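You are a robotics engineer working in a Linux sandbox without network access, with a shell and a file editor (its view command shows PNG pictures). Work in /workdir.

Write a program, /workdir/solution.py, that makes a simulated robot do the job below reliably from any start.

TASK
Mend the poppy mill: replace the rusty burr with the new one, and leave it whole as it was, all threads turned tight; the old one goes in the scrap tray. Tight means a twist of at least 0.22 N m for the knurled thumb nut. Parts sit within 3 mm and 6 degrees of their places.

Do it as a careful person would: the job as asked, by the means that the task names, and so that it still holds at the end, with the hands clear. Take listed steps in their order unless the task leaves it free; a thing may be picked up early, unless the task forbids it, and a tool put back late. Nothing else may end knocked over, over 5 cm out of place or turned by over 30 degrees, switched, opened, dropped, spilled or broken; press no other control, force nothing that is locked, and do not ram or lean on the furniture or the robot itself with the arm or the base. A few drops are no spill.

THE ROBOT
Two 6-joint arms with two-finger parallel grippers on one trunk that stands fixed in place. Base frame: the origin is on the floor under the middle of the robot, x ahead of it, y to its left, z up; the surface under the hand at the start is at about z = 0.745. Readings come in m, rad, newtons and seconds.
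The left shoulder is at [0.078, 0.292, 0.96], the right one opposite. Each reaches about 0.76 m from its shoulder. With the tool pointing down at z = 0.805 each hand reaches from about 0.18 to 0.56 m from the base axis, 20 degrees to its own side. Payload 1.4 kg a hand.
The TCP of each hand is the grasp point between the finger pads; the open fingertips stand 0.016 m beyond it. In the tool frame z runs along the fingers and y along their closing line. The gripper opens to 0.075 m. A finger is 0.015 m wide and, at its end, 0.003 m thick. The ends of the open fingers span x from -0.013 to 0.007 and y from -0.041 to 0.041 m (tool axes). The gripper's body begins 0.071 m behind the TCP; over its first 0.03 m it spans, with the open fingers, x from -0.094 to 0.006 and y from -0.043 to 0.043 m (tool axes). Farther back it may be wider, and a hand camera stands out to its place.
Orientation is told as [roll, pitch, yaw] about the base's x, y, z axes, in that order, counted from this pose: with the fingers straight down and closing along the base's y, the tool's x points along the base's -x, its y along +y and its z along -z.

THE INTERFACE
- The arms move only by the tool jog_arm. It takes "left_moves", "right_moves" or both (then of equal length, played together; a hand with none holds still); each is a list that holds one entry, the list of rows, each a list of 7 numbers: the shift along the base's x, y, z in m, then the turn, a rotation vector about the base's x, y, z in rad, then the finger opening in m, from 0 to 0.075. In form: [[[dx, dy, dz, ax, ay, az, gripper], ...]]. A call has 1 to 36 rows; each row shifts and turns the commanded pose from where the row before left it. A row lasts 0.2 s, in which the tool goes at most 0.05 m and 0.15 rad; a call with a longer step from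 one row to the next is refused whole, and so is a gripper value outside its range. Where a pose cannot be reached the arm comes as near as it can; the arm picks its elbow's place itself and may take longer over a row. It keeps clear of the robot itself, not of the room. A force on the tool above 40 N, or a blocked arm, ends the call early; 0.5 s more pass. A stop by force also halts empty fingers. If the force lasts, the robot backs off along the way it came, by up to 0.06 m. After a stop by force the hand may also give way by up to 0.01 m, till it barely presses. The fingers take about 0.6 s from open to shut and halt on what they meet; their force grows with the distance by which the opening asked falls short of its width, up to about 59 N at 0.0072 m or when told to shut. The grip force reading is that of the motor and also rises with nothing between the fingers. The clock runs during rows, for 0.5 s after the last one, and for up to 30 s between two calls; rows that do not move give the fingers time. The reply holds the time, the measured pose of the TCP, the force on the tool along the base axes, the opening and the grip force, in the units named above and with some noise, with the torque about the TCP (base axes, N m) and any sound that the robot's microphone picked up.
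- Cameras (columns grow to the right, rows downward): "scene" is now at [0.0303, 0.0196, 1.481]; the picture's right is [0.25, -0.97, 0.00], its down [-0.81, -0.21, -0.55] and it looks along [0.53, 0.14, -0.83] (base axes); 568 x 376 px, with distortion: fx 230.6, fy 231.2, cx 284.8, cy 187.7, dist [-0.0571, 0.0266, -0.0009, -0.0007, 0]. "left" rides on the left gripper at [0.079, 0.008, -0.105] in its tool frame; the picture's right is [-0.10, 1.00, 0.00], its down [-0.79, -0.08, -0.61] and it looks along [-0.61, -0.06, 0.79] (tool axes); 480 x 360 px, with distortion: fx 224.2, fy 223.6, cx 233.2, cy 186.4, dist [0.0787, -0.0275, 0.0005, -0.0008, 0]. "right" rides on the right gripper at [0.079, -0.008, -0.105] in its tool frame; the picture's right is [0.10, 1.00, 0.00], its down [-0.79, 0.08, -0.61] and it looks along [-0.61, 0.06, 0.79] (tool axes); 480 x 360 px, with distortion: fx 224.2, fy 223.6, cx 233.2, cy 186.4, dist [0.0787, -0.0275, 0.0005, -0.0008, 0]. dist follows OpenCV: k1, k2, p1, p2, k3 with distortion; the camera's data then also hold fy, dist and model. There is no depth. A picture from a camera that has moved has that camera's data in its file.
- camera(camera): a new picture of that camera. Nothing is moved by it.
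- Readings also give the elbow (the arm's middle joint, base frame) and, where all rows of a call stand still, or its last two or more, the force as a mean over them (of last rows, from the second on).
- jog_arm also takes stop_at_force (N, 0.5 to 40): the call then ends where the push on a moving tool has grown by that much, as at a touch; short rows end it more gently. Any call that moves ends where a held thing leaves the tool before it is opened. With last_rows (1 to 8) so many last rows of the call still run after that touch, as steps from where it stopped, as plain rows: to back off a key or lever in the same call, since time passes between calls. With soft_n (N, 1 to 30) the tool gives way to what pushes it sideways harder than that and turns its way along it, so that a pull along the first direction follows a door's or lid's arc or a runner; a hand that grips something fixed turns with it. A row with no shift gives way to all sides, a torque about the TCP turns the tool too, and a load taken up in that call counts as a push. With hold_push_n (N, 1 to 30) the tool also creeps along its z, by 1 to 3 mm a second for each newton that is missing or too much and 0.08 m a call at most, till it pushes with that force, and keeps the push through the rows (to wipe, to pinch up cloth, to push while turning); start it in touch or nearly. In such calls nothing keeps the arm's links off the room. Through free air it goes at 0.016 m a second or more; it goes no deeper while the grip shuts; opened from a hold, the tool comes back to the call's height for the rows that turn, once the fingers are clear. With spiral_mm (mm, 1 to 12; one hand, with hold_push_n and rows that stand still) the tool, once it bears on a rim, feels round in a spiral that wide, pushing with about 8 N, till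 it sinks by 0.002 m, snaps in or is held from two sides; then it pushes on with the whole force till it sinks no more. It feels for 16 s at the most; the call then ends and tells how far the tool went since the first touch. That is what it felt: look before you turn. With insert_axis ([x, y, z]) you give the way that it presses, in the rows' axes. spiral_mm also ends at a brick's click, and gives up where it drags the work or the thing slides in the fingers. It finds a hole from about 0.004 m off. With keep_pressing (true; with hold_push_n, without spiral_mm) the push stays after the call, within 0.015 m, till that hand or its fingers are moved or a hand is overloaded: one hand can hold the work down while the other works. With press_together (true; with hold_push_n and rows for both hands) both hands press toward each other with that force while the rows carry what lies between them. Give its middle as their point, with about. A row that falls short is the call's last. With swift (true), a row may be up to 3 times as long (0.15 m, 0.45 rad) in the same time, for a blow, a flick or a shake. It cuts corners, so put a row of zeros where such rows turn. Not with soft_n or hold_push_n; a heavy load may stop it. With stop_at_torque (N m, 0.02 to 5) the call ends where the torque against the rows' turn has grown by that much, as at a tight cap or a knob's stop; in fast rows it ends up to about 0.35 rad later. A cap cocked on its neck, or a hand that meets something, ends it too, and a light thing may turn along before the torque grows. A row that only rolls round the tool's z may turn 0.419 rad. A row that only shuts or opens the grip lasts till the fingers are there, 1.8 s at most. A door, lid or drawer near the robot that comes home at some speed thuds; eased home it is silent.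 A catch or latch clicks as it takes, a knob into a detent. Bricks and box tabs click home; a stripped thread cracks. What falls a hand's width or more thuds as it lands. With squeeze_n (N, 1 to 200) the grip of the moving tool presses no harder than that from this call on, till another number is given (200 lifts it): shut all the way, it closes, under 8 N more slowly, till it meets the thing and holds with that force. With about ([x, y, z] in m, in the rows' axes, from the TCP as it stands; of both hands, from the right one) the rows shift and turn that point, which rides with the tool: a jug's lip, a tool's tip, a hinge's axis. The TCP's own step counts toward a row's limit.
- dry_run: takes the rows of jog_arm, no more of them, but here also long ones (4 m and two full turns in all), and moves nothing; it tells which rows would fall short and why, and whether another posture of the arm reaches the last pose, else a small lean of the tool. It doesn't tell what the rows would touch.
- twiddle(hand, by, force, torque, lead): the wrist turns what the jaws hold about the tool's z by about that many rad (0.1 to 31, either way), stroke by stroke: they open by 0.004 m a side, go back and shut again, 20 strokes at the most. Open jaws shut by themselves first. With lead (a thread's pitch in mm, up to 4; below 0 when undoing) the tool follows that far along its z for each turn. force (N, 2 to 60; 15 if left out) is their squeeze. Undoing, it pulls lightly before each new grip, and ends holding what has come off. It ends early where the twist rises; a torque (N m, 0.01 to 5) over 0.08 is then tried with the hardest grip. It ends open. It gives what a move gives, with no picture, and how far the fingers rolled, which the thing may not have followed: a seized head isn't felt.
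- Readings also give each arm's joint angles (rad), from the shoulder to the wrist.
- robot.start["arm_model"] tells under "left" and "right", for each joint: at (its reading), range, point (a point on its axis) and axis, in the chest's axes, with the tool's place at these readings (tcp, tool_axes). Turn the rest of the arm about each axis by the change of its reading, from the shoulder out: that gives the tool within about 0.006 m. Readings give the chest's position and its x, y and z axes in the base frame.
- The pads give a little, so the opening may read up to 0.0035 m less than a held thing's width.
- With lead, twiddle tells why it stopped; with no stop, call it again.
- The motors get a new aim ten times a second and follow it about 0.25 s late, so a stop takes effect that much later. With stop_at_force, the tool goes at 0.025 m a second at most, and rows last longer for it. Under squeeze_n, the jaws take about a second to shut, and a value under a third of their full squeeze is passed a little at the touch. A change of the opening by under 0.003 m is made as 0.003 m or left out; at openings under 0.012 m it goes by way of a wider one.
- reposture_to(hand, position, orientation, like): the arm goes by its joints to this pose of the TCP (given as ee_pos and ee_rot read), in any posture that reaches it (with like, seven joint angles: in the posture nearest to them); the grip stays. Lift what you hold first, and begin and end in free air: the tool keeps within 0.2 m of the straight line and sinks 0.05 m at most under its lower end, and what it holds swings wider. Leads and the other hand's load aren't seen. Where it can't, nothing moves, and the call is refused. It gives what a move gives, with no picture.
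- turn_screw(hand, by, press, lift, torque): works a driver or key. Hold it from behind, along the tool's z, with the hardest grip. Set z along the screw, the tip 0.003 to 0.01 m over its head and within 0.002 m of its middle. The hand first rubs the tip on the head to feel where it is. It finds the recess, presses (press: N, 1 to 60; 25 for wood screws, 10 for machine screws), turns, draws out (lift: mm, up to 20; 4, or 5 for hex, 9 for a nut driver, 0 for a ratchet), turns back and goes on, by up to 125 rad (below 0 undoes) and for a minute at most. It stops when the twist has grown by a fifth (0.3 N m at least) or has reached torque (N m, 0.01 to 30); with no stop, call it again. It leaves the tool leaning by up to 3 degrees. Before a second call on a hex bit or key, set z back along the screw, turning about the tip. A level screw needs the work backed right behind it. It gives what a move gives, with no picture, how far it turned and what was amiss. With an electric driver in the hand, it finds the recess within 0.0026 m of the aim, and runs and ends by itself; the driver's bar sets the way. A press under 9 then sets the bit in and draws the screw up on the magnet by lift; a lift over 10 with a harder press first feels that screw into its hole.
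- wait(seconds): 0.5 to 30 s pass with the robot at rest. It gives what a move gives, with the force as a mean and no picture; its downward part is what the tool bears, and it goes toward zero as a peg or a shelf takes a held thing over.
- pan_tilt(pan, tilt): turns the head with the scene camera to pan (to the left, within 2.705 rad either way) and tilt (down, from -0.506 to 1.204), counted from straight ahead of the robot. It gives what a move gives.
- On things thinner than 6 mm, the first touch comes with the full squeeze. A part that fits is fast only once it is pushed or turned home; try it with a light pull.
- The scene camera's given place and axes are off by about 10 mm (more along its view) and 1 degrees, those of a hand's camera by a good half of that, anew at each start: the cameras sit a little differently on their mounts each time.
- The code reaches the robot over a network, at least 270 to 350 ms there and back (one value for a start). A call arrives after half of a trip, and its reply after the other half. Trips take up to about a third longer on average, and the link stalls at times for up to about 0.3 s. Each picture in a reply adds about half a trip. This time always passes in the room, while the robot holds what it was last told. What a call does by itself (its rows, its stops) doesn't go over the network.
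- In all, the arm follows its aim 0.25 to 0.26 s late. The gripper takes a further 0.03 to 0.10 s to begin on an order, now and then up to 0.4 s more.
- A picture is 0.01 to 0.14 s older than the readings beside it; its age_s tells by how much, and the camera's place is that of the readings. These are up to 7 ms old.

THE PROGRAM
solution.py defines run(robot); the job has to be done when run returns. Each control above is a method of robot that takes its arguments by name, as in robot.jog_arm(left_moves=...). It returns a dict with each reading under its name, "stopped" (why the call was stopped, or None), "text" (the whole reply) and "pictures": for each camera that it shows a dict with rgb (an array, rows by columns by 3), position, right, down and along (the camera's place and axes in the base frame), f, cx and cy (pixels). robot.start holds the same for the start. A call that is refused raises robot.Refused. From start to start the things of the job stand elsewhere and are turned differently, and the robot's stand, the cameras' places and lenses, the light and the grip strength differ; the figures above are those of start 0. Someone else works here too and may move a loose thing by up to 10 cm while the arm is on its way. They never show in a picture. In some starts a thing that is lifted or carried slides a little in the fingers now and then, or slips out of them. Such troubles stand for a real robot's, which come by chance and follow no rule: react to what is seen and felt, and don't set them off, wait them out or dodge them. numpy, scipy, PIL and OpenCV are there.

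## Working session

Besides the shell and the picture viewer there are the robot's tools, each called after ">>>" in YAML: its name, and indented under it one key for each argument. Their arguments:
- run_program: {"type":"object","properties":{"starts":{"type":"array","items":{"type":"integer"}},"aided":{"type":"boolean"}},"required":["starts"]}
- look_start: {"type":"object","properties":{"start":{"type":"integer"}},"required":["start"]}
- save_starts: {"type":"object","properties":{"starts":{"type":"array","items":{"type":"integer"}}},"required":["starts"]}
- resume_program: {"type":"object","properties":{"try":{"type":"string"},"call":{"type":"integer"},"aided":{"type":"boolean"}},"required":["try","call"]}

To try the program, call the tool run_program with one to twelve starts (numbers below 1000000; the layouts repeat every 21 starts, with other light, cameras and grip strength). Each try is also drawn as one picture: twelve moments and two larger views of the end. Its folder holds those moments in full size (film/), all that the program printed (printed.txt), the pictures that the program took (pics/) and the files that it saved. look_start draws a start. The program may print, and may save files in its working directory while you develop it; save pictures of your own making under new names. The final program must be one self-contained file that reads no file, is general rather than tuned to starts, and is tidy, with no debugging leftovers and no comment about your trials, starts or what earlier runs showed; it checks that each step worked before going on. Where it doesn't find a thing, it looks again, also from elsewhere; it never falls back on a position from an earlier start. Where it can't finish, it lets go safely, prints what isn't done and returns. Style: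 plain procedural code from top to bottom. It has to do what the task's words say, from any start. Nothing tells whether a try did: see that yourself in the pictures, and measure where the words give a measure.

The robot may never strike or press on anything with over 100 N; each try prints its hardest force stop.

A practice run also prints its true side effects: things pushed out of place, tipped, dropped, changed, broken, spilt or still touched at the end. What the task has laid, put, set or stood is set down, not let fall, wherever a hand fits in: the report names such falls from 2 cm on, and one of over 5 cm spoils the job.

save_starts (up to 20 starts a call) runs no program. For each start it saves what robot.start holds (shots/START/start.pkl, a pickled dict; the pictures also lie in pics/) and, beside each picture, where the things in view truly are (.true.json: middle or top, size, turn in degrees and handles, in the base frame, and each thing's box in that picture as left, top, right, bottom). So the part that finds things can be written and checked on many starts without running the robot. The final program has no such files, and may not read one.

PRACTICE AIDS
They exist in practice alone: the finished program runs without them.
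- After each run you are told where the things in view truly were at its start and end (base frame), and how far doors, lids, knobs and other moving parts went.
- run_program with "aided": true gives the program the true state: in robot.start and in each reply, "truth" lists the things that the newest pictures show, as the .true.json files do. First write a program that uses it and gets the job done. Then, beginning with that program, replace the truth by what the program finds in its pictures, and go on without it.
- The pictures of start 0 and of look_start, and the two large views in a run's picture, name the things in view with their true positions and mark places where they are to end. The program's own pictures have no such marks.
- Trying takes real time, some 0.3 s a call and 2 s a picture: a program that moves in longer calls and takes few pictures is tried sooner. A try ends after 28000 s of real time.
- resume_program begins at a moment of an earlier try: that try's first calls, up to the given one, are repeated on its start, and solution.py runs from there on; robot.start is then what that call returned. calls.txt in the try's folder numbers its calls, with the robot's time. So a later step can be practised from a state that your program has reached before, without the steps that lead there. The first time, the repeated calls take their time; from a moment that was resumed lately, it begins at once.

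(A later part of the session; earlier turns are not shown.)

```bash
cd /workdir && awk '$1>=470 && $1<=560' runs/034_start12/log.txt | grep -v "creep" | cut -c1-200
```

```text
471 763 nudge miss [0.2 0.1 -2.2]
472 765 drive push 2.5 p=[-0.2 1. 156.] yaw=72 w=53.4 miss [0.3 1.3 -4.9] z=143.0 F=-1.1
472 765 > slide_home runner 0.054
473 768 drive p=[-0.7 -0.8 78.6] yaw=72 w=53.4 miss [0.4 -1.4 6.5] z=65.6 
474 770 drive push 3 p=[0.2 -0.3 69.4] yaw=72 w=53.4 miss [-0.6 1. -0.6] z=56.4 F=2.8
475 771 drive push 8 p=[1. 0.9 68.9] yaw=72 w=53.4 miss [0.8 1.2 -0.5] z=55.9 F=3.9
476 771 spy runner [1.2 1.1 65.9] yaw=-54.6 tilt=[0.1 -0.] ERR=[1.2 0.1 1.9] true -53,1 mill yaw -52.0
477 773 fingers 0.0 p=[1.1 0.5 69.8] yaw=72 w=53.4
478 774 fingers 0.075 p=[1.2 0.7 70.1] yaw=72 w=75.0
479 776 drive p=[-0.2 -0.4 93.5] yaw=72 w=75.0 miss [-0.2 -0.4 -3.] 
480 776 mill True share=0.86 n=190 d=[-0.2 -1.8 -0.4][-0.1 -0. 0.] sweep=0.91 | 
480 776 yaw 0.6847875366608301 runner [0. 0. 64.] yaw=-55.1 ERR=[0. -1. -0.] true -53,0
480 776 === step 10
480 776 > put_on hopper
480 776 > fetch hopper -0.961 0.384
480 776 > pick_up left hopper 
481 783 drive p=[-177.9 157.4 77.1] yaw=-107 w=75.0 miss [0.3 0.1 -0.9] 
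481 783 > find_on_table left hopper
482 783 table True share=0.62 n=129 d=[-1.1 1.5 -2.3][0.4 0.1 -0.1] sweep=0.70 | hopper [-179. 157.6 23.5] yaw=-107.5 ERR=[4. -5.4 -0.5] true -107,0
482 783 yaw 0.36500749118400344 hopper [-179. 157.6 23.5] yaw=-109.1 ERR=[4. -5.4 -0.5] true -107,0
482 783 > reach_down left [258. 135. 25.] 
483 785 drive p=[-175. 154.3 28.6] yaw=-107 w=75.0 miss [1. -1.1 -1.4] 
485 788 nudge miss [0.7 -1.3 0.4]
487 790 fingers 0.0 p=[-178.5 156.6 24.] yaw=-107 w=53.8
487 790 grasp True w=53.8
488 792 drive p=[-179.4 156.2 38.1] yaw=-107 w=53.8 miss [0.2 -1.4 0.5] z=14.2 
488 792 > thread_on hopper -0.961
489 796 drive p=[-44.2 -28.3 198.7] yaw=-55 w=53.8 miss [-0.3 3.4 13.7] z=174.7 
490 796 held True share=0.92 n=96 d=[-2. 6.2 2.3][3.3 -1.7 0.1] hold [14.4 1.9 17.6] lean 22.9
490 796 mill True share=0.90 n=145 d=[-3.5 1.5 -5.3][-0.1 0.4 0.3] sweep=0.79 | hopper [-45. -25.4 204.1] yaw=-55.3 tilt=[-2.6 -2.8] ERR=[-1. 0.6 0.1] true -55,4
491 798 drive p=[0.2 -3.9 190.2] yaw=-55 w=53.8 miss [-2.9 1.7 8.3] z=168.3 
492 798 held True share=0.92 n=96 d=[0. 0. -0.][0. 0. -0.] hold [14.4 1.9 17.6] lean 22.9
492 798 mill True share=0.95 n=122 d=[0.7 1.4 -2.3][0.2 0.3 0.] sweep=0.82 | hopper [-5.5 1.1 192.6] yaw=-55.1 tilt=[0.2 0.8] ERR=[-0.5 0.1 0.6] true -55,3
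493 800 drive p=[2.4 -5.9 185.2] yaw=-55 w=53.6 miss [-0.8 -0.3 5.3] z=163.3 
496 804 nudge miss [-0.5 0.1 1.8]
497 804 held True share=0.85 n=93 d=[-2.1 3.1 1.7][3.4 2.7 -0.2] hold [17.2 1.9 14.6] lean 27.2
497 804 mill True share=0.97 n=118 d=[-0. 0.1 -0.8][0.1 -0. 0.] sweep=0.88 | hopper [-1.6 2. 185.3] yaw=-55.3 tilt=[2.6 -3.5] ERR=[-0.6 0. 1.3] true -55,2
498 805 drive p=[3.5 -6. 168.1] yaw=-55 w=53.6 miss [-0.8 1.6 -10.8] z=147.4 
504 812 nudge miss [0.2 -0. 3.6]
505 814 drive push 2.5 p=[4. -7.2 169.] yaw=-55 w=53.6 miss [-1.1 1. -2.] z=148.3 F=-1.9
506 816 drive push 2.5 p=[4.2 -7.4 158.1] yaw=-55 w=53.6 miss [0.8 -0.8 -3.7] z=137.5 F=-3.9
506 816 > slide_home hopper 0.068
506 816 > try_on_pins 0.068 -0.714
507 818 drive p=[3.7 -7.8 99.5] yaw=-55 w=53.6 miss [1.4 -2. 1.8] z=78.6 
508 820 drive p=[5.1 -7.1 98.2] yaw=-41 w=53.6 miss [-0.9 -0.9 -4.7] z=77.4 
509 821 drive push 3 p=[8.7 -7.6 101.3] yaw=-41 w=53.6 miss [0.6 0.6 5.1] z=80.3 F=0.7
510 822 drive push 8 p=[8. -7.3 100.8] yaw=-41 w=53.6 miss [-0.7 0.2 -0.5] z=79.8 F=2.9
511 822 spy hopper [2. -1.1 103.3] yaw=-41.1 tilt=[-0.3 0.6] ERR=[1. -1.1 5.3] true -40,1 mill yaw -52.0
511 822 > rock left 12
513 828 drive push 8 p=[8.8 -7. 100.1] yaw=-41 w=53.6 miss [-0.2 -0.5 0.5] z=79.1 F=3.8
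514 828 spy hopper [2.8 -0.8 102.6] yaw=-40.8 tilt=[-0.4 0.5] ERR=[1.8 -0.8 4.6] true -40,1 mill yaw -52.0
514 828 pins: 11.1 over seat
514 828 > try_on_pins 0.068 -0.958
515 830 drive push -3 p=[5.5 -8.2 101.6] yaw=-41 w=53.6 miss [1.5 -3.8 3.9] z=80.6 F=-7.4
516 831 drive p=[4.6 -7.8 107.] yaw=-55 w=53.6 miss [0.2 -0.3 4.1] z=86.0 
517 833 drive p=[4.7 -7.8 101.9] yaw=-55 w=53.6 miss [0.4 -0.3 3.] z=81.0 
518 835 drive push 3 p=[6.2 -9. 94.2] yaw=-55 w=53.6 miss [-0.2 0.4 -2.] z=73.2 F=2.4
519 836 drive push 8 p=[6.1 -8.5 93.9] yaw=-55 w=53.6 miss [-0.1 0.4 -0.2] z=73.0 F=1.6
520 836 spy hopper [1.8 -1. 96.5] yaw=-55.1 tilt=[-0.4 -0.1] ERR=[1.8 -1. 4.5] true -54,1 mill yaw -52.0
520 836 > rock left 12
522 841 drive push 8 p=[6.3 -8.2 93.8] yaw=-55 w=53.6 miss [-0.2 -0.8 0.8] z=72.9 F=1.6
523 841 spy hopper [2. -0.7 96.4] yaw=-55.0 tilt=[-0.4 -0.3] ERR=[2. -1.7 4.4] true -54,0 mill yaw -52.0
523 841 pins: 4.9 over seat
524 843 fingers 0.0 p=[6.2 -8.6 94.] yaw=-55 w=53.6
525 844 fingers 0.075 p=[6.4 -8.7 94.1] yaw=-55 w=74.6
526 846 drive p=[-1.6 1.4 116.] yaw=-55 w=74.6 miss [-1.6 1.4 -7.] 
527 846 mill True share=0.94 n=148 d=[2.5 0.3 -0.6][-0.2 -0.1 -0.] sweep=0.78 | 
527 846 === step 11
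527 846 > put_on collar
527 846 > fetch collar 1.247 -0.349
527 846 > pick_up left collar 
528 850 !! stopped in row 9 (left hand): the held thing left the tool; the commanded pose is now the measured one
528 850 EXC Trouble('the left arm was stopped')
528 850 EXC Trouble('the left arm was stopped')
528 850 EXC Trouble('the left arm was stopped')
528 PRINT Trouble: the left arm was stopped.
528 850 > recover
528 850 > empty_hand left
529 851 fingers 0.062 p=[-48.1 67.3 187.7] yaw=-2 w=61.6
530 855 drive p=[-196.3 494.5 222.1] yaw=34 w=61.6 miss [0.6 2.2 2.1] 
530 855 > empty_hand right
531 856 fingers 0.075 p=[-201.9 -443.1 220.3] yaw=-34 w=75.0
532 857 drive p=[-195.8 -448.6 216.9] yaw=-34 w=75.0 miss [1.1 -1. -3.1] 
532 857 > find_mill
533 861 drive p=[-80.1 78.4 218.5] yaw=-41 w=61.6 miss [-0.9 -1.4 -1.5] 
533 861 > find_on_table left mill
534 861 mill True share=0.77 n=187 d=[-2.4 0.1 0.2][0.3 0.1 -0.4] sweep=0.84 | 
534 861 yaw 0.28586983385889286 hopper [0. 0. 91.5] yaw=-34.5 ERR=[0. 0. -6.5] true -32,1
534 861 > put_on collar
534 861 > fetch collar 1.247 -0.349
534 861 > pick_up left collar 
535 866 drive p=[-97.3 139.8 39.8] yaw=62 w=45.6 miss [-0.6 0.4 -2.2] 
535 866 > find_on_table left collar
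536 866 table True share=0.84 n=70 d=[0.1 2.9 0.4][0. -0. -0.] sweep=0.99 | collar [-96.6 142. 6.] yaw=-11.0 ERR=[3.4 3. -0.] true -59,0
536 866 > reach_down left [340. 120. 12.] 
537 868 drive p=[-93.8 142.7 15.4] yaw=62 w=45.6 miss [-0.1 1.7 -1.6] 
539 870 nudge miss [-0.2 0.4 -0.7]
542 874 fingers 0.0 p=[-96.6 142.1 12.4] yaw=62 w=22.1
542 874 grasp True w=22.1
543 875 drive p=[-93.9 141.4 28.1] yaw=62 w=22.1 miss [2.8 -0.8 0.8] z=15.7 
543 875 > thread_on collar 1.247
544 878 drive p=[7.9 23.8 188.1] yaw=71 w=22.1 miss [-0.4 -1. 14.7] z=175.7 
545 878 held True share=0.66 n=44 d=[0.1 0.2 -0.3][-0. -0. 0.] hold [-4.6 0. 11.9] lean -20.5
545 878 mill True share=0.78 n=185 d=[-3.9 0.4 -0.5][-0.2 1.1 -0.] sweep=0.90 | collar [8.8 23. 182.4] yaw=-1.4 tilt=[-2.5 0.6] ERR=[-2.2 0. 2.4] true -49,2
546 881 drive p=[2.2 1.5 177.4] yaw=72 w=22.1 miss [2.3 1.6 4.7] z=164.7 
547 881 held True share=0.73 n=44 d=[0. -0. -0.][-0. 0. 0.] hold [-4.6 0. 11.9] lean -20.5
547 881 mill True share=0.86 n=107 d=[-1.4 -1. -0.1][-0.1 -0.1 0.1] sweep=0.88 | collar [4.5 2.5 170.6] yaw=-1.0 tilt=[-0.1 0.1] ERR=[-1.5 -0.5 1.6] true -48,1
548 883 drive p=[1.3 0.4 169.3] yaw=71 w=22.1 miss [1.3 0.5 -1.4] z=156.6 
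551 886 nudge miss [-0.2 -0.3 -0.3]
552 886 held True share=0.75 n=44 d=[0. 0. 0.][-0. 0. 0.] hold [-4.6 0. 11.9] lean -20.5
552 886 mill True share=0.89 n=103 d=[0.9 0.8 0.3][-0.1 -0.2 0.] sweep=0.88 | collar [-0.8 -1.7 163.4] yaw=-1.2 tilt=[1.4 0.9] ERR=[-0.8 0.3 1.4] true -48,2
554 889 nudge miss [0.1 0.4 -1.5]
555 891 drive push 2.5 p=[-0.6 1.4 154.5] yaw=72 w=22.1 miss [0. 0.4 -3.4] z=141.8 F=1.0
555 891 > slide_home collar 0.116
556 892 drive p=[-2.1 -0.5 137.1] yaw=71 w=22.0 miss [-2. -0.5 0.6] z=124.3 
557 894 drive push 3 p=[-1.4 -0.3 135.1] yaw=72 w=21.8 miss [-1.4 -0.1 6.1] z=122.4 F=10.7
558 896 drive push 8 p=[-0.1 1.5 135.1] yaw=72 w=21.8 miss [1.3 1.8 0.] z=122.4 F=9.5
559 896 spy collar [-0.2 1.4 128.4] yaw=-1.0 tilt=[0.5 1.1] ERR=[-0.2 2.4 0.4] true -47,1 mill yaw -54.0
559 896 > rock left 16
```

```bash
cd /workdir && python - <<'EOF'
import dev,numpy as np,cv2
from mont import mont
R=dev.records('runs/034_start12')
for n in(523,527,534):
    print(n,[(t['name'],t['centre'],t['yaw'],t['tilt']) for t in R[n][2]['truth'] if t['name'] in('brass hopper','dark runner','poppy mill foot')])
k,kw,r=R[528]; print(np.array(kw['left_moves'][0]).round(3).tolist()[:10]); print(r['text'][:900])
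print(R[526][2]['left_ee_pos'],R[526][2]['left_joint angles'])
mont([dev.unpack(R[n][2])['pictures']['left']['rgb'][:,:,::-1] for n in(497,527)],'v/a.png',2,1.5)
EOF
```

```text
523 [('poppy mill foot', [0.44, -0.034, 0.821], -52.0, 0), ('dark runner', [0.44, -0.033, 0.809], -53.0, 0), ('brass hopper', [0.44, -0.033, 0.837], -54.0, 0)]
527 [('poppy mill foot', [0.44, -0.034, 0.821], -52.0, 0), ('dark runner', [0.44, -0.033, 0.809], -53.0, 0), ('brass hopper', [0.44, -0.033, 0.837], -54.0, 0)]
534 [('poppy mill foot', [0.438, -0.033, 0.821], -54.0, 0), ('dark runner', [0.438, -0.034, 0.809], -55.0, 0), ('brass hopper', [0.438, -0.033, 0.843], -32.0, 1)]
[[-0.006, 0.001, 0.024, 0.019, 0.029, 0.005, 0.046], [-0.001, 0.001, 0.038, 0.003, 0.003, -0.0, 0.046], [0.005, -0.005, 0.003, 0.003, 0.014, 0.013, 0.046], [-0.005, 0.007, 0.012, -0.035, 0.032, 0.099, 0.046], [-0.006, 0.008, -0.0, -0.004, 0.056, 0.097, 0.046], [-0.007, 0.01, -0.0, -0.004, 0.072, 0.128, 0.046], [-0.009, 0.012, 0.0, -0.001, 0.09, 0.163, 0.046], [-0.01, 0.013, 0.001, 0.003, 0.105, 0.194, 0.046], [-0.011, 0.014, 0.001, 0.009, 0.113, 0.213, 0.046], [-0.01, 0.014, 0.001, 0.015, 0.114, 0.216, 0.046]]
time_s: 850.2
left_ee_pos: [0.395, 0.0411, 0.9397]
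left_ee_rot: [-0.295, 0.025, 0.028]
left_wrist_force: [2.3, -1.2, -0.4]
left_ft_torque: [0.03, 0.05, 0.03]
left_width: 0.0456
left_grasp_force: 0.0
left_joint angles: [0.503, 0.62, 0.0, 1.208, 1.183, 1.306, 0.552]
left_elbow: [0.2121, 0.217, 1.175]
right_ee_pos: [0.2386, -0.475, 0.9744]
right_ee_rot: [0.014, -0.1, -0.623]
right_wrist_force: [-0.6, -0.5, 0.1]
right_ft_torque: [-0.01, -0.02, -0.01]
right_width: 0.075
right_grasp_force: 0.0
right_joint angles: [-0.77, -0.007, 0.0, 1.843, 1.21, 1.543, -0.145]
right_elbow: [0.0729, -0.312, 1.224]
left joints allow a turn about the tool's z of: [2.618, -1.396]
chest position: [0.0001, 0.0, 0.9599]
chest axes: [[1.0, 0.0, 0.0], [0.0, 1.0, 0.0], [0.0, 0.0, 1.0]]
head pan, tilt: [0.099, 0.949]
stopped in row 9 (left hand): the held thing left the tool; the commanded pose is now the measured one
[0.4392, -0.0188, 0.8587] [0.656, 0.785, 0.0, 1.22, 0.789, 1.389, -0.197]
```

View /workdir/v/a.png

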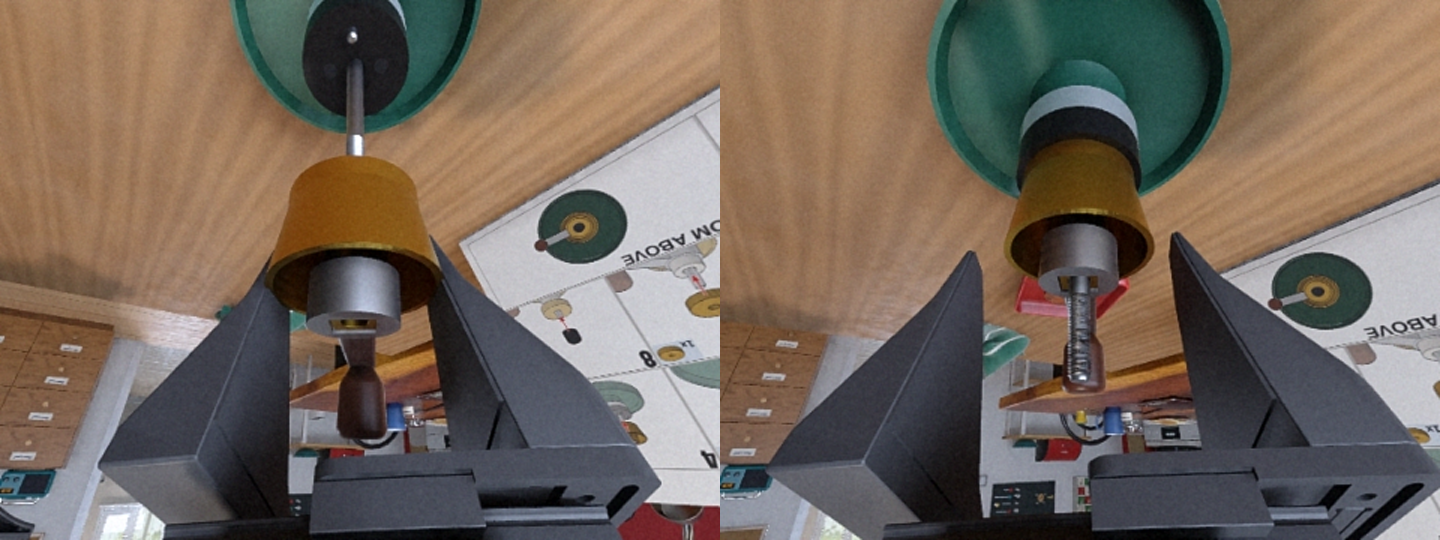

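```bash
cd /workdir && awk '($1>=36 && $1<=75) || ($1>=140 && $1<=158) || ($1>=195 && $1<=213)' runs/034_start12/log.txt | cut -c1-150
```

```text
36 62 drive p=[-0.8 -0.3 134.9] yaw=-101 w=62.4 miss [-0.8 -0.4 -3.6] 
37 63 creep [0. -7. 0. 0. 0. 0.] p=[-2.3 -0.1 134.5] yaw=-101 w=62.4
38 64 creep [0. -8. 0. -0. 8. 0.] p=[-2.3 -0. 134.3] yaw=-101 w=62.4
39 66 creep [0. -9. 0. -0. 8. 0.] p=[-1.8 0.9 134.3] yaw=-101 w=62.4
40 67 creep [0. -8. 0. -5. 0. 0.] p=[-0.7 -0.5 134.7] yaw=-101 w=62.4
41 68 creep [0. -8. 0. 0. 0. 0.] p=[-1. -0.5 135.2] yaw=-101 w=62.4
42 69 creep [0. -7. 0. 0. 0. 0.] p=[-0.8 -0.6 137.5] yaw=-101 w=62.4
42 69 nudge miss [-0.8 -0.6 -1.]
43 70 fingers 0.0 p=[1.1 -1.3 137.2] yaw=-101 w=34.8
44 74 drive p=[-0.2 0.9 137.1] yaw=19 w=34.8 miss [-0.2 0.9 -1.8] 
45 75 fingers 0.062 p=[0.6 0.9 137.2] yaw=19 w=61.8
46 78 drive p=[-1.9 1.3 129.6] yaw=-101 w=61.8 miss [-3.4 0.6 -12.2] 
47 79 drive p=[-4. 1.8 126.1] yaw=-101 w=61.8 miss [-4. 1.8 -12.8] 
48 80 creep [-2. -3. -43. 17. 0. 0.] p=[1.3 -1.2 135.3] yaw=-101 w=61.8
49 82 creep [0. -0. -10. 15. 0. 0.] p=[0.2 -1.7 135.6] yaw=-101 w=61.8
50 83 creep [0. -7. 0. 7. 0. 0.] p=[0.4 -3.1 137.] yaw=-101 w=61.8
51 84 creep [0. -5. 0. 10. 12. 0.] p=[-0.1 -1.4 133.9] yaw=-101 w=61.8
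52 85 creep [0. -11. 0. 6. 0. 0.] p=[1.1 -2.6 146.9] yaw=-101 w=61.8
53 86 creep [0. 15. 0. 6. 8. 0.] p=[0.4 -1.2 143.3] yaw=-101 w=61.8
54 87 creep [0. 9. 0. 0. 0. 0.] p=[2.7 -3.2 144.9] yaw=-101 w=61.8
55 88 creep [0. 11. 0. 13. 0. 0.] p=[1.6 -2.8 142.5] yaw=-101 w=61.8
55 88 nudge miss [1.6 -2.8 3.6]
56 90 fingers 0.0 p=[2.4 -3.3 144.6] yaw=-101 w=34.7
57 93 drive p=[-2.3 -0.3 142.7] yaw=19 w=33.4 miss [-2.3 -0.3 3.4] 
58 94 fingers 0.062 p=[-1.9 -0.8 143.1] yaw=19 w=62.3
59 97 drive p=[24.2 -20.8 138.7] yaw=-101 w=62.3 miss [24.4 -23. -6.9] 
60 99 drive p=[-3.7 -1.5 137.8] yaw=-101 w=62.3 miss [-3.7 -1.5 -1.5] 
61 100 creep [-3. 10. -26. 9. 11. 5.] p=[-2.6 1.4 138.7] yaw=-101 w=62.3
62 101 creep [0. 0. 0. -11. 0. 0.] p=[-3.2 0.6 138.2] yaw=-101 w=62.3
63 102 creep [0. 0. 0. -11. 8. 0.] p=[-2.3 0.4 138.6] yaw=-101 w=62.3
64 103 creep [0. 0. 0. -8. 0. 0.] p=[-1.2 -0.9 138.8] yaw=-101 w=62.3
64 103 nudge miss [-1.2 -0.9 -0.6]
65 104 fingers 0.0 p=[1.8 -2. 138.9] yaw=-101 w=34.9
66 108 drive p=[-3.4 3.8 132.3] yaw=19 w=34.9 miss [-3.4 3.8 -7.4] 
67 109 fingers 0.062 p=[-0.6 1.7 136.7] yaw=19 w=61.9
68 112 drive p=[-8.5 5.9 148.9] yaw=-101 w=61.9 miss [-0.4 -2.1 1.2] 
69 113 drive p=[-3.3 0.1 133.2] yaw=-101 w=61.9 miss [-3.3 0.1 -6.6] 
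70 114 creep [-4. -28. 30. -25. 0. 0.] p=[-2.6 0.6 132.] yaw=-101 w=61.9
71 115 creep [-2. 0. -31. 13. 0. 0.] p=[-3.8 1.9 127.6] yaw=-101 w=61.9
72 116 creep [-2. -13. -22. 4. 0. 0.] p=[-3.6 2. 129.3] yaw=-101 w=61.9
73 117 creep [0. -21. 0. -9. 0. 0.] p=[-0.4 -2.4 140.] yaw=-101 w=61.9
74 118 creep [0. 0. 0. 5. 12. 0.] p=[-1.6 -0.5 137.1] yaw=-101 w=61.9
75 119 creep [0. -5. 0. -0. 8. 0.] p=[-1.2 0.5 136.9] yaw=-101 w=61.9
140 225 drive p=[-0.5 -1.6 142.8] yaw=-101 w=61.4 miss [-0.4 -1.6 0.1] 
140 225 nudge miss [-0.5 -1.6 0.1]
141 226 fingers 0.0 p=[1.3 -5.2 146.7] yaw=-101 w=34.1
142 230 drive p=[-0.8 6.2 137.4] yaw=19 w=33.5 miss [-0.8 6.2 -5.7] 
143 231 fingers 0.062 p=[3. 3.7 143.5] yaw=20 w=61.4
144 234 drive p=[-4.7 4.4 134.9] yaw=-100 w=61.4 miss [-1.2 -1.9 -0.2] 
145 235 drive p=[1.9 -3.9 141.8] yaw=-101 w=61.4 miss [1.9 -3.9 -1.2] 
146 236 creep [-4. -21. 36. -4. -0. -0.] p=[0. -0.8 136.4] yaw=-101 w=61.4
147 237 creep [-2. -15. 0. 4. -0. -0.] p=[-0.5 0.1 137.6] yaw=-101 w=61.4
148 238 creep [-0. 0. -25. 16. -0. -0.] p=[-3.5 0.5 137.3] yaw=-101 w=61.4
149 239 creep [0. -12. 0. -9. 10. 0.] p=[-3.1 1. 137.7] yaw=-101 w=61.4
150 240 creep [0. -11. 0. -9. 0. 0.] p=[-1.9 -0.1 137.7] yaw=-101 w=61.4
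151 241 creep [0. -11. 0. -0. 7. 0.] p=[-1.5 0.4 137.8] yaw=-101 w=61.4
152 242 creep [0. -11. 0. -0. 0. 0.] p=[-2. 0.2 138.] yaw=-101 w=61.4
153 244 creep [0. -10. 0. -0. 0. 0.] p=[-1.5 -0.2 138.1] yaw=-101 w=61.4
154 245 creep [0. -10. 0. -0. 0. 0.] p=[-1.2 -0.7 147.8] yaw=-101 w=61.4
154 245 nudge miss [-1.2 -0.7 4.7]
155 246 fingers 0.0 p=[-0. 0.2 156.4] yaw=-101 w=0.0
155 246 EXC Trouble('the nut is not between the fingers')
155 246 EXC Trouble('the nut is not between the fingers')
155 PRINT Trouble: the nut is not between the fingers.
155 246 > recover
155 246 > empty_hand left
156 247 fingers 0.062 p=[0.3 -0.3 157.2] yaw=-101 w=62.3
157 252 drive p=[-196.2 492. 217.] yaw=35 w=62.3 miss [0.6 -0.4 -3.] 
157 252 > empty_hand right
158 252 fingers 0.075 p=[-198.8 -445.8 220.5] yaw=-34 w=75.0
195 329 drive p=[-0.7 1.3 166.3] yaw=74 w=56.8 miss [-0.7 1.3 -9.6] 
196 329 mill True share=0.87 n=172 d=[1.3 0.5 -0.4][-0.1 -0.2 0.1] sweep=0.75 | 
197 332 drive p=[-2.8 0.7 138.4] yaw=73 w=56.8 miss [-2.8 0.7 -8.6] 
198 333 creep [-0. -8. -19. 9. 0. 0.] p=[-1.8 0.1 146.3] yaw=73 w=56.8
199 334 creep [0. 0. 0. -7. 6. 0.] p=[-0.9 0.1 144.5] yaw=73 w=56.8
200 335 creep [0. -5. 0. -0. 0. 0.] p=[-1.8 0.3 143.5] yaw=73 w=56.8
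201 336 creep [0. -8. 0. -5. 4. 0.] p=[-1.4 0.2 141.4] yaw=73 w=56.8
202 337 creep [0. -12. 0. -0. 3. 0.] p=[-1.2 0.1 143.8] yaw=73 w=56.8
203 338 creep [0. -7. 0. -0. 0. 0.] p=[-1.3 0.4 146.3] yaw=73 w=56.8
204 339 creep [0. 0. 0. -6. 0. 0.] p=[-1.4 0.5 144.5] yaw=73 w=56.8
204 339 nudge miss [-1.4 0.5 -2.5]
205 341 fingers 0.0 p=[0.4 -0.4 144.4] yaw=73 w=35.0
205 341 grasp True w=35.0
205 341 > loosen nut
206 343 drive push -4 p=[0.1 -1. 144.5] yaw=73 w=35.0 miss [0.3 -0.9 -7.] z=135.1 F=-10.3
207 345 drive push -8 p=[0.3 -1. 145.3] yaw=73 w=35.0 miss [0.3 -0.7 -7.1] z=135.9 F=-13.7
207 345 > rock left -8
209 350 drive push -12 p=[0.6 -0.9 146.1] yaw=74 w=35.0 miss [0.7 -0.6 -6.3] z=136.7 F=-14.7
209 350 > rock left -12
211 354 fingers 0.0 p=[-0.7 -1.2 144.3] yaw=74 w=35.0
212 356 fingers 0.057 p=[-0.6 -1.2 144.8] yaw=74 w=57.0
212 356 EXC Trouble('the nut does not come loose')
212 PRINT Trouble: the nut does not come loose.
212 356 > recover
212 356 > empty_hand left
213 357 fingers 0.062 p=[-0.6 -1.2 144.8] yaw=74 w=62.0
```

```bash
cd /workdir && awk '$1>=276 && $1<=330' runs/034_start17/log.txt | grep -v "nudge\|> " | cut -c1-220
```

```text
276 480 !! stopped in row 8 (left hand): the held thing left the tool; the commanded pose is now the measured one
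276 480 EXC Trouble('the new burr slipped out of the fingers')
276 480 EXC Trouble('the new burr slipped out of the fingers')
276 480 EXC Trouble('the new burr slipped out of the fingers')
276 PRINT Trouble: the new burr slipped out of the fingers.
277 481 fingers 0.062 p=[44.8 209.7 200.2] yaw=3 w=61.5
278 484 drive p=[-273.3 298.9 213.4] yaw=37 w=61.5 miss [8.9 -9.3 -6.6] 
279 485 fingers 0.0746 p=[-285. -632.9 221.9] yaw=-34 w=74.6
280 486 drive p=[-282. -633.5 214.5] yaw=-35 w=74.6 miss [0.2 -1.8 -5.5] 
281 489 drive p=[-95.7 35.3 209.9] yaw=-15 w=61.5 miss [4.7 -9.9 -10.1] 
282 489 mill True share=0.77 n=196 d=[-0.2 -0.5 -0.6][-0.1 0.1 -0.] sweep=0.95 | 
283 492 drive p=[-81. 212.7 202.1] yaw=13 w=61.5 miss [3.5 -5.3 -7.9] 
284 492 table True share=0.84 n=91 d=[11.6 -35.7 1.9][0. -0.1 -0.] sweep=0.80 | new burr [51.1 185.5 12.] yaw=-50.4 ERR=[1.1 0.5 -0.] true -59,0
285 495 drive p=[-276.3 301.1 215.4] yaw=37 w=61.5 miss [5.9 -7.1 -4.6] 
286 499 drive p=[58. 178.2 44.1] yaw=8 w=74.6 miss [6.8 -7.3 -3.9] 
287 499 table True share=0.85 n=89 d=[3.5 -1.1 -0.3][0.1 -0.2 -0.1] sweep=0.77 | new burr [53.9 184.5 12.] yaw=-50.4 ERR=[3.9 -0.5 -0.] true -59,0
287 499 yaw 0.8242686515053114 new burr [53.9 184.5 12.] yaw=-60.9 ERR=[3.9 -0.5 -0.] true -59,0
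288 502 drive p=[54.9 183.3 39.9] yaw=8 w=74.6 miss [0.9 -1.2 -8.1] 
289 502 table True share=0.84 n=89 d=[0.1 2.2 -0.5][0.1 0. -0.] sweep=0.76 | new burr [54.1 186.4 12.] yaw=-60.9 ERR=[4.1 1.4 -0.] true -59,0
289 502 yaw 0.7682322487235069 new burr [54.1 186.4 12.] yaw=-59.9 ERR=[4.1 1.4 -0.] true -59,0
290 505 drive p=[62.1 186.8 22.5] yaw=8 w=74.6 miss [6.2 0.3 0.] 
291 506 creep [-2. -22. 41. -15. -17. -48.] p=[57.8 187.1 18.2] yaw=6 w=74.6
292 507 creep [-0. -19. 19. -4. -10. -20.] p=[58.7 184.6 18.2] yaw=5 w=74.6
293 508 creep [-4. -13. 6. 13. -0. 3.] p=[56.9 186.4 18.2] yaw=7 w=74.6
294 509 creep [0. -10. 0. 12. 0. 0.] p=[58. 185.6 19.9] yaw=9 w=74.6
295 510 creep [0. -7. 0. 13. 6. 0.] p=[64.1 186.7 25.9] yaw=12 w=74.6
296 511 creep [0. 16. 0. 0. 0. 0.] p=[63.7 186.6 18.8] yaw=14 w=74.6
297 512 creep [0. 3. 0. 0. 0. 0.] p=[70.4 187. 21.2] yaw=16 w=74.6
298 514 creep [0. 7. 0. 0. 0. 0.] p=[77.8 187.4 26.5] yaw=18 w=74.6
299 515 creep [0. 17. 0. 0. 0. 0.] p=[83.6 188. 28.4] yaw=20 w=74.6
300 516 fingers 0.0 p=[91.9 188.7 34.6] yaw=22 w=0.0
301 517 fingers 0.075 p=[99.6 189.5 40.6] yaw=24 w=75.0
301 517 grasp False w=75.0
302 519 !! left hand out of reach, approached as far as the arm can: row 4 (row 4: the arm can't take that pose from this posture; short by 0.007 m and 0.017 rad)
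303 520 EXC Trouble('the left arm was stopped')
303 520 EXC Trouble('the left arm was stopped')
303 520 EXC Trouble('the left arm was stopped')
303 PRINT Trouble: the left arm was stopped.
304 521 fingers 0.075 p=[115.6 196. 207.4] yaw=26 w=75.0
305 525 !! stopped in row 13 (left hand): the arm was blocked; the commanded pose is now the measured one
305 525 EXC Trouble('the left arm was stopped')
305 525 EXC Trouble('the left arm was stopped')
305 PRINT Trouble: the left arm was stopped.
306 526 fingers 0.075 p=[-296.2 304.1 210.3] yaw=34 w=75.0
307 528 drive p=[-280.3 315.8 226.4] yaw=35 w=75.0 miss [1.9 7.6 6.4] 
308 529 fingers 0.0746 p=[-279.3 -634.9 216.5] yaw=-35 w=74.6
309 530 drive p=[-280.7 -633.8 221.] yaw=-35 w=74.6 miss [1.5 -2. 1.] 
310 533 drive p=[-95.8 56.8 227.7] yaw=-16 w=75.0 miss [4.6 11.6 7.7] 
311 533 mill True share=0.87 n=195 d=[-0.4 -0. -0.1][-0. 0.2 0.] sweep=0.95 | 
312 537 drive p=[60.2 202.9 57.4] yaw=6 w=75.0 miss [6.2 16.5 9.4] 
313 537 table True share=0.80 n=89 d=[0.4 0.3 -0.6][0.1 -0.2 -0.] sweep=0.74 | new burr [54.2 186.5 12.] yaw=-59.9 ERR=[4.2 2.5 -0.] true -59,0
313 537 yaw 0.747755301495393 new burr [54.2 186.5 12.] yaw=-60.0 ERR=[4.2 2.5 -0.] true -59,0
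314 539 drive p=[62.5 197.2 32.5] yaw=6 w=75.0 miss [6.4 10.5 10.] 
315 540 creep [20. 22. -12. 30. 7. 6.] p=[62. 187.7 26.4] yaw=5 w=75.0
316 542 creep [0. 8. -7. 28. 0. 5.] p=[55.5 193.5 21.8] yaw=6 w=75.0
317 543 creep [14. 0. -8. 9. 3. -0.] p=[53.1 193.5 19.6] yaw=6 w=75.0
318 544 creep [0. -5. 0. -6. -40. 0.] p=[56. 194.3 20.7] yaw=5 w=75.0
319 545 creep [0. -4. 0. 5. -43. 0.] p=[57.3 193.5 21.7] yaw=5 w=75.0
320 546 creep [0. 8. 0. 0. 0. 0.] p=[57.8 198.1 21.9] yaw=5 w=75.0
321 547 creep [0. 9. 0. 0. 0. 0.] p=[58.3 200. 22.1] yaw=5 w=75.0
322 548 creep [0. 9. 0. 0. 0. 0.] p=[59.2 202.2 22.3] yaw=5 w=75.0
323 549 creep [0. 9. 0. 0. 0. 0.] p=[60.7 203.8 21.2] yaw=5 w=75.0
324 551 fingers 0.0 p=[68.1 209.9 24.4] yaw=5 w=0.0
325 553 fingers 0.075 p=[67.5 216.8 24.4] yaw=6 w=74.6
325 553 grasp False w=74.6
326 556 drive p=[58.2 192.9 53.1] yaw=5 w=74.6 miss [3.9 6.4 5.1] 
327 556 table True share=0.88 n=75 d=[-31.4 13.3 -0.3][0. -0. 0.] sweep=0.77 | new burr [23. 199.7 12.] yaw=-60.0 ERR=[5. 1.7 -0.] true -126,0
327 556 yaw 0.8807284322877724 new burr [23. 199.7 12.] yaw=-127.8 ERR=[5. 1.7 -0.] true -126,0
328 560 drive p=[24.8 211. 50.] yaw=8 w=74.6 miss [1.9 11.3 2.] 
329 560 table True share=0.83 n=89 d=[-0.2 1.2 -0.][0.1 -0.1 0.] sweep=0.66 | new burr [22.8 200.6 12.] yaw=-127.8 ERR=[4.8 2.6 -0.] true -126,0
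329 560 yaw 0.8179879138867061 new burr [22.8 200.6 12.] yaw=-127.4 ERR=[4.8 2.6 -0.] true -126,0
330 562 drive p=[26. 208.2 27.7] yaw=8 w=74.6 miss [1.2 7.4 3.2] 
```

```bash
cd /workdir && cat > cmdlog.py <<'EOF'
"""commanded against reached joints in a recorded run: cmdlog.py RUN STATE FROM TO"""
import sys,numpy as np,replay,dev
lo,hi=int(sys.argv[3]),int(sys.argv[4])
def patch(sol,r):
    send=sol.send
    def g(arm,c,**o):
        q0=arm.q
        try: send(arm,c,**o)
        finally:
            if lo<=r.n<=hi: print(r.n,len(c),'q',np.round(arm.q,3).tolist(),'moved',((arm.q-q0)*1000).round().astype(int).tolist(),'cmd-q',((arm.command-arm.q)*1000).round().astype(int).tolist(),'bias',(arm.bias*1000).round().astype(int).tolist(),'fr',(arm.friction*1000).round().astype(int).tolist(),'F',r.last[arm.name+'_wrist_force'])
            if r.n>hi: raise dev.End('')
    sol.send=g
replay.replay(sys.argv[1],int(sys.argv[2]) or None,own=True,patch=patch)
EOF
ls runs/034_start12/state* | tr '\n' ' '; python cmdlog.py 034_start12 0 34 68 2>&1 | tr -d ',' | cut -c1-230; python - <<'EOF'
import dev
R=dev.records('runs/034_start17')
for n in(302,303,304): print(n,R[n][0],{k:v for k,v in R[n][1].items() if 'moves' not in k},R[n][2]['left_ee_pos'],R[n][2]['left_ee_rot'],R[n][2]['text'].split('head pan')[1][:400])
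print(R[0][2]['arm_model']['left']['range'])
EOF
```

```text
runs/034_start12/state_0.pkl runs/034_start12/state_15.pkl runs/034_start12/state_279.pkl runs/034_start12/state_30.pkl runs/034_start12/state_303.pkl runs/034_start12/state_321.pkl runs/034_start12/state_340.pkl runs/034_start12/state_359.pkl runs/034_start12/state_390.pkl runs/034_start12/state_451.pkl runs/034_start12/state_480.pkl runs/034_start12/state_527.pkl runs/034_start12/state_564.pkl runs/034_start12/state_592.pkl 34 1 q [0.693 0.888 0.901 1.081 1.551 0.017] moved [2 2 1 -2 1 0] cmd-q [-1 0 -5 2 -3 0] bias [1 2 -4 0 -2 0] fr [5 17 10 11 12 10] F [-0.6 1.3 -0.9]
35 5 q [0.668 1.091 0.5 1.458 1.248 -1.03] moved [-26 202 -401 377 -303 -1047] cmd-q [-7 16 -22 14 -12 -13] bias [1 2 -4 0 -2 0] fr [5 17 10 11 12 10] F [3.4 -3.5 0.7]
36 2 q [0.666 1.1 0.483 1.468 1.247 -1.035] moved [-2 9 -17 9 0 -6] cmd-q [-5 -27 -5 5 1 -8] bias [1 2 -4 0 -2 0] fr [5 17 10 11 12 10] F [4.5 -4.3 -1.0]
37 1 q [0.667 1.083 0.516 1.452 1.248 -1.034] moved [1 -16 34 -16 0 1] cmd-q [-1 -1 -38 16 -3 -1] bias [1 2 -4 0 -2 0] fr [5 17 10 11 12 10] F [5.7 -5.1 0.8]
38 1 q [0.668 1.081 0.521 1.449 1.25 -1.034] moved [1 -2 5 -3 2 0] cmd-q [0 -6 -9 3 12 0] bias [1 2 -4 0 -2 0] fr [5 17 10 11 12 10] F [4.3 -3.6 1.4]
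39 1 q [0.668 1.08 0.522 1.449 1.257 -1.035] moved [0 -1 1 0 7 -1] cmd-q [0 -13 -5 0 13 1] bias [1 2 -4 0 -2 0] fr [5 17 10 11 12 10] F [5.9 -3.7 -0.6]
40 1 q [0.669 1.085 0.511 1.449 1.257 -1.034] moved [1 5 -11 0 1 1] cmd-q [-1 -25 7 -13 -3 -1] bias [1 2 -4 0 -2 0] fr [5 17 10 11 12 10] F [5.4 -4.1 1.2]
41 1 q [0.669 1.078 0.524 1.443 1.256 -1.035] moved [0 -7 13 -7 -1 -1] cmd-q [0 -25 -17 7 -1 1] bias [1 2 -4 0 -2 0] fr [5 17 10 11 12 10] F [7.4 -4.3 0.1]
42 1 q [0.669 1.073 0.524 1.442 1.257 -1.034] moved [0 -5 1 0 1 1] cmd-q [0 -26 -5 0 -3 0] bias [1 2 -4 0 -2 0] fr [5 17 10 11 12 10] F [6.1 -3.6 0.9]
43 1 q [0.669 1.088 0.496 1.453 1.26 -1.035] moved [0 15 -28 10 3 -1] cmd-q [1 -13 24 -10 -5 1] bias [1 2 -4 0 -2 0] fr [5 17 10 11 12 10] F [0.3 -0.4 1.0]
44 12 q [0.724 1.076 0.52 1.44 1.855 1.059] moved [55 -12 24 -12 595 2094] cmd-q [5 20 -23 15 7 20] bias [1 2 -4 0 -2 0] fr [5 17 10 11 12 10] F [0.8 -0.8 2.0]
45 1 q [0.723 1.083 0.506 1.447 1.855 1.061] moved [-1 7 -14 7 0 2] cmd-q [2 -5 10 -7 -2 -2] bias [1 2 -4 0 -2 0] fr [5 17 10 11 12 10] F [0.8 0.9 -0.1]
46 9 q [0.665 1.143 0.417 1.511 1.249 -1.037] moved [-58 59 -89 64 -606 -2098] cmd-q [-7 1 -28 12 -13 -9] bias [1 2 -4 0 -2 0] fr [5 17 10 11 12 10] F [-0.2 -1.6 -0.2]
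47 2 q [0.667 1.093 0.53 1.448 1.249 -1.035] moved [2 -50 113 -63 0 2] cmd-q [-1 -18 -37 6 -1 12] bias [1 2 -4 0 -2 0] fr [5 17 10 11 12 10] F [-1.1 0.7 -2.1]
48 1 q [0.665 1.092 0.497 1.45 1.248 -1.035] moved [-2 -1 -34 2 -1 1] cmd-q [-3 -20 -24 24 -1 0] bias [1 1 -7 3 -2 0] fr [5 18 10 9 12 10] F [4.1 -3.5 -0.4]
49 1 q [0.667 1.101 0.478 1.464 1.249 -1.035] moved [3 9 -19 14 2 0] cmd-q [-2 -7 -14 24 -4 1] bias [1 1 -7 3 -2 0] fr [5 18 10 9 12 10] F [1.7 -0.5 -0.5]
50 1 q [0.668 1.119 0.435 1.486 1.248 -1.035] moved [1 19 -43 22 -1 0] cmd-q [-1 -37 36 -6 -1 0] bias [1 1 -7 3 -2 0] fr [5 18 10 9 12 10] F [1.3 -1.5 -1.2]
51 1 q [0.669 1.138 0.41 1.505 1.255 -1.035] moved [0 18 -25 18 7 0] cmd-q [0 -59 17 -16 11 1] bias [1 1 -7 3 -2 0] fr [5 18 10 9 12 10] F [-0.2 0.7 -3.6]
52 1 q [0.67 1.118 0.398 1.512 1.255 -1.035] moved [1 -20 -12 7 0 0] cmd-q [0 -49 5 -17 -2 0] bias [1 1 -7 3 -2 0] fr [5 18 10 9 12 10] F [0.3 0.5 -2.7]
53 1 q [0.669 1.135 0.377 1.528 1.258 -1.035] moved [0 17 -21 16 2 0] cmd-q [1 12 14 -27 11 1] bias [1 1 -7 3 -2 0] fr [5 18 10 9 12 10] F [-5.3 3.4 -1.0]
54 1 q [0.669 1.148 0.346 1.533 1.258 -1.035] moved [0 13 -31 5 0 0] cmd-q [0 7 23 -7 -3 0] bias [1 1 -7 3 -2 0] fr [5 18 10 9 12 10] F [-2.3 1.7 0.1]
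55 1 q [0.67 1.144 0.364 1.527 1.257 -1.035] moved [0 -4 17 -6 -1 0] cmd-q [0 21 -24 -1 -1 0] bias [1 1 -7 3 -2 0] fr [5 18 10 9 12 10] F [-1.2 0.8 0.2]
56 1 q [0.669 1.129 0.385 1.512 1.257 -1.035] moved [0 -14 21 -15 0 0] cmd-q [1 16 -29 14 -2 0] bias [1 1 -7 3 -2 0] fr [5 18 10 9 12 10] F [0.6 0.5 0.8]
57 12 q [0.727 1.076 0.499 1.46 1.851 1.06] moved [58 -54 114 -52 594 2094] cmd-q [2 22 -9 0 11 19] bias [1 1 -7 3 -2 0] fr [5 18 10 9 12 10] F [-3.6 4.4 1.5]
58 1 q [0.727 1.084 0.481 1.469 1.85 1.065] moved [0 8 -17 9 -1 5] cmd-q [1 -7 10 -6 -2 -5] bias [1 1 -7 3 -2 0] fr [5 18 10 9 12 10] F [-2.9 3.3 -1.2]
59 9 q [0.667 1.16 0.36 1.41 1.25 -1.037] moved [-60 77 -122 -59 -600 -2102] cmd-q [-10 119 -267 116 -14 -10] bias [1 1 -7 3 -2 0] fr [5 18 10 9 12 10] F [2.2 -4.8 1.1]
60 3 q [0.668 1.081 0.507 1.461 1.239 -1.038] moved [0 -79 148 51 -11 -2] cmd-q [-7 -6 -24 20 9 5] bias [1 1 -7 3 -2 0] fr [5 18 10 9 12 10] F [-2.6 0.9 -1.4]
61 1 q [0.665 1.08 0.506 1.466 1.247 -1.038] moved [-3 -1 -1 5 8 0] cmd-q [-7 27 -42 22 9 11] bias [1 4 -10 5 -2 0] fr [5 16 10 10 12 10] F [-2.9 2.9 -0.3]
62 1 q [0.667 1.083 0.503 1.467 1.246 -1.037] moved [2 3 -3 1 -1 1] cmd-q [-1 1 -7 -15 -2 0] bias [1 4 -10 5 -2 0] fr [5 16 10 10 12 10] F [-4.4 3.4 -1.3]
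63 1 q [0.667 1.078 0.511 1.459 1.248 -1.038] moved [0 -5 8 -8 2 -1] cmd-q [1 9 -18 -17 13 1] bias [1 4 -10 5 -2 0] fr [5 16 10 10 12 10] F [-4.8 3.1 -1.2]
64 1 q [0.667 1.081 0.504 1.457 1.248 -1.038] moved [1 3 -7 -2 0 0] cmd-q [0 1 -3 -22 -2 1] bias [1 4 -10 5 -2 0] fr [5 16 10 10 12 10] F [-3.8 3.1 -1.4]
65 1 q [0.667 1.086 0.494 1.451 1.253 -1.039] moved [0 5 -9 -6 5 -1] cmd-q [1 -1 -1 12 -7 1] bias [1 4 -10 5 -2 0] fr [5 16 10 10 12 10] F [-3.6 4.5 -0.1]
66 12 q [0.724 1.102 0.487 1.476 1.854 1.063] moved [57 16 -7 25 601 2102] cmd-q [6 -2 -5 -8 8 16] bias [1 4 -10 5 -2 0] fr [5 16 10 10 12 10] F [-3.0 4.0 0.8]
67 1 q [0.723 1.109 0.457 1.483 1.854 1.067] moved [-1 7 -30 7 0 4] cmd-q [1 -3 20 -2 -3 -3] bias [1 4 -10 5 -2 0] fr [5 16 10 10 12 10] F [2.0 -1.4 0.4]
68 9 q [0.666 0.97 0.679 1.387 1.25 -1.033] moved [-57 -139 222 -97 -604 -2100] cmd-q [-8 27 -29 26 -14 -12] bias [1 4 -10 5 -2 0] fr [5 16 10 10 12 10] F [-6.4 4.6 -1.4]
End 
302 jog_arm {'swift': True} [0.6271, 0.3609, 0.9328] [-0.073, -0.501, 0.543] , tilt: [0.101, 0.949]
303 reposture_to {'hand': 'left', 'position': [0.6271, 0.3609, 0.9328], 'orientation': [-0.073, -0.501, 0.543], 'like': [-0.094, 1.138, 0.0, 0.291, 1.225, 1.712, 0.394]} [0.6174, 0.3603, 0.9087] [-0.037, -0.433, 0.529] , tilt: [0.101, 0.949]
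304 jog_arm {} [0.6342, 0.3656, 0.9492] [-0.1, -0.55, 0.56] , tilt: [0.101, 0.949]
[[-2.58309, 3.01942], [-1.53589, 2.05949], [0.0, 0.0], [0.03491, 3.05433], [-1.53589, 1.53589], [0.03491, 3.10669], [-2.05949, 2.05949]]
```

```bash
cd /workdir && ls runs/034_start17/state* | tr '\n' ' '; python - <<'EOF'
import dev,numpy as np
from scipy.spatial.transform import Rotation as Rot
np.set_printoptions(precision=3,suppress=True)
sol=dev.load()
for run,ns in(('034_start17',[274,275,276,277,278]),('034_start3',[224,225,226]),('034_start13',[275,276,277])):
    R=dev.records('runs/'+run)
    class R0: start=dev.unpack(R[0][2])
    sol.set_up(R0); a=sol.world.left
    for n in ns:
        k,kw,r=R[n]; q=np.array(r['left_joint angles'])[sol.JOINTS]; p,Rr,J=sol.forward(a,q)
        rows=np.array(kw['left_moves'][0]) if 'left_moves' in kw else np.zeros((1,7))
        print(run,n,r['time_s'],'q',q,'pos',r['left_ee_pos'],r['left_ee_rot'],'fk miss',((r['left_ee_pos']-sol.TABLE*sol.UP-p)*1000).round(1),len(rows),'sum',rows[:,:6].sum(0),r['text'].split('head pan')[1][20:400].replace('\n','|'))
        if r['stopped']: print(rows[:10,:6])
EOF
```

```text
runs/034_start17/state_0.pkl runs/034_start17/state_145.pkl runs/034_start17/state_15.pkl runs/034_start17/state_161.pkl runs/034_start17/state_190.pkl runs/034_start17/state_212.pkl runs/034_start17/state_231.pkl runs/034_start17/state_262.pkl runs/034_start17/state_30.pkl runs/034_start17/state_391.pkl runs/034_start17/state_430.pkl runs/034_start17/state_474.pkl runs/034_start17/state_500.pkl runs/034_start17/state_527.pkl runs/034_start17/state_660.pkl runs/034_start17/state_695.pkl 034_start17 274 476.5 q [-0.143  0.941  1.295  0.56   1.597  0.024] pos [0.5578, 0.3751, 0.7709] [0.015, -0.347, 0.169] fk miss [0.  0.1 0.3] 4 sum [ 0.012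  0.002  0.036  0.01  -0.053  0.001] 9]Traceback (most recent call last):
  File "<stdin>", line 10, in <module>
KeyError: 'left_joint angles'
```

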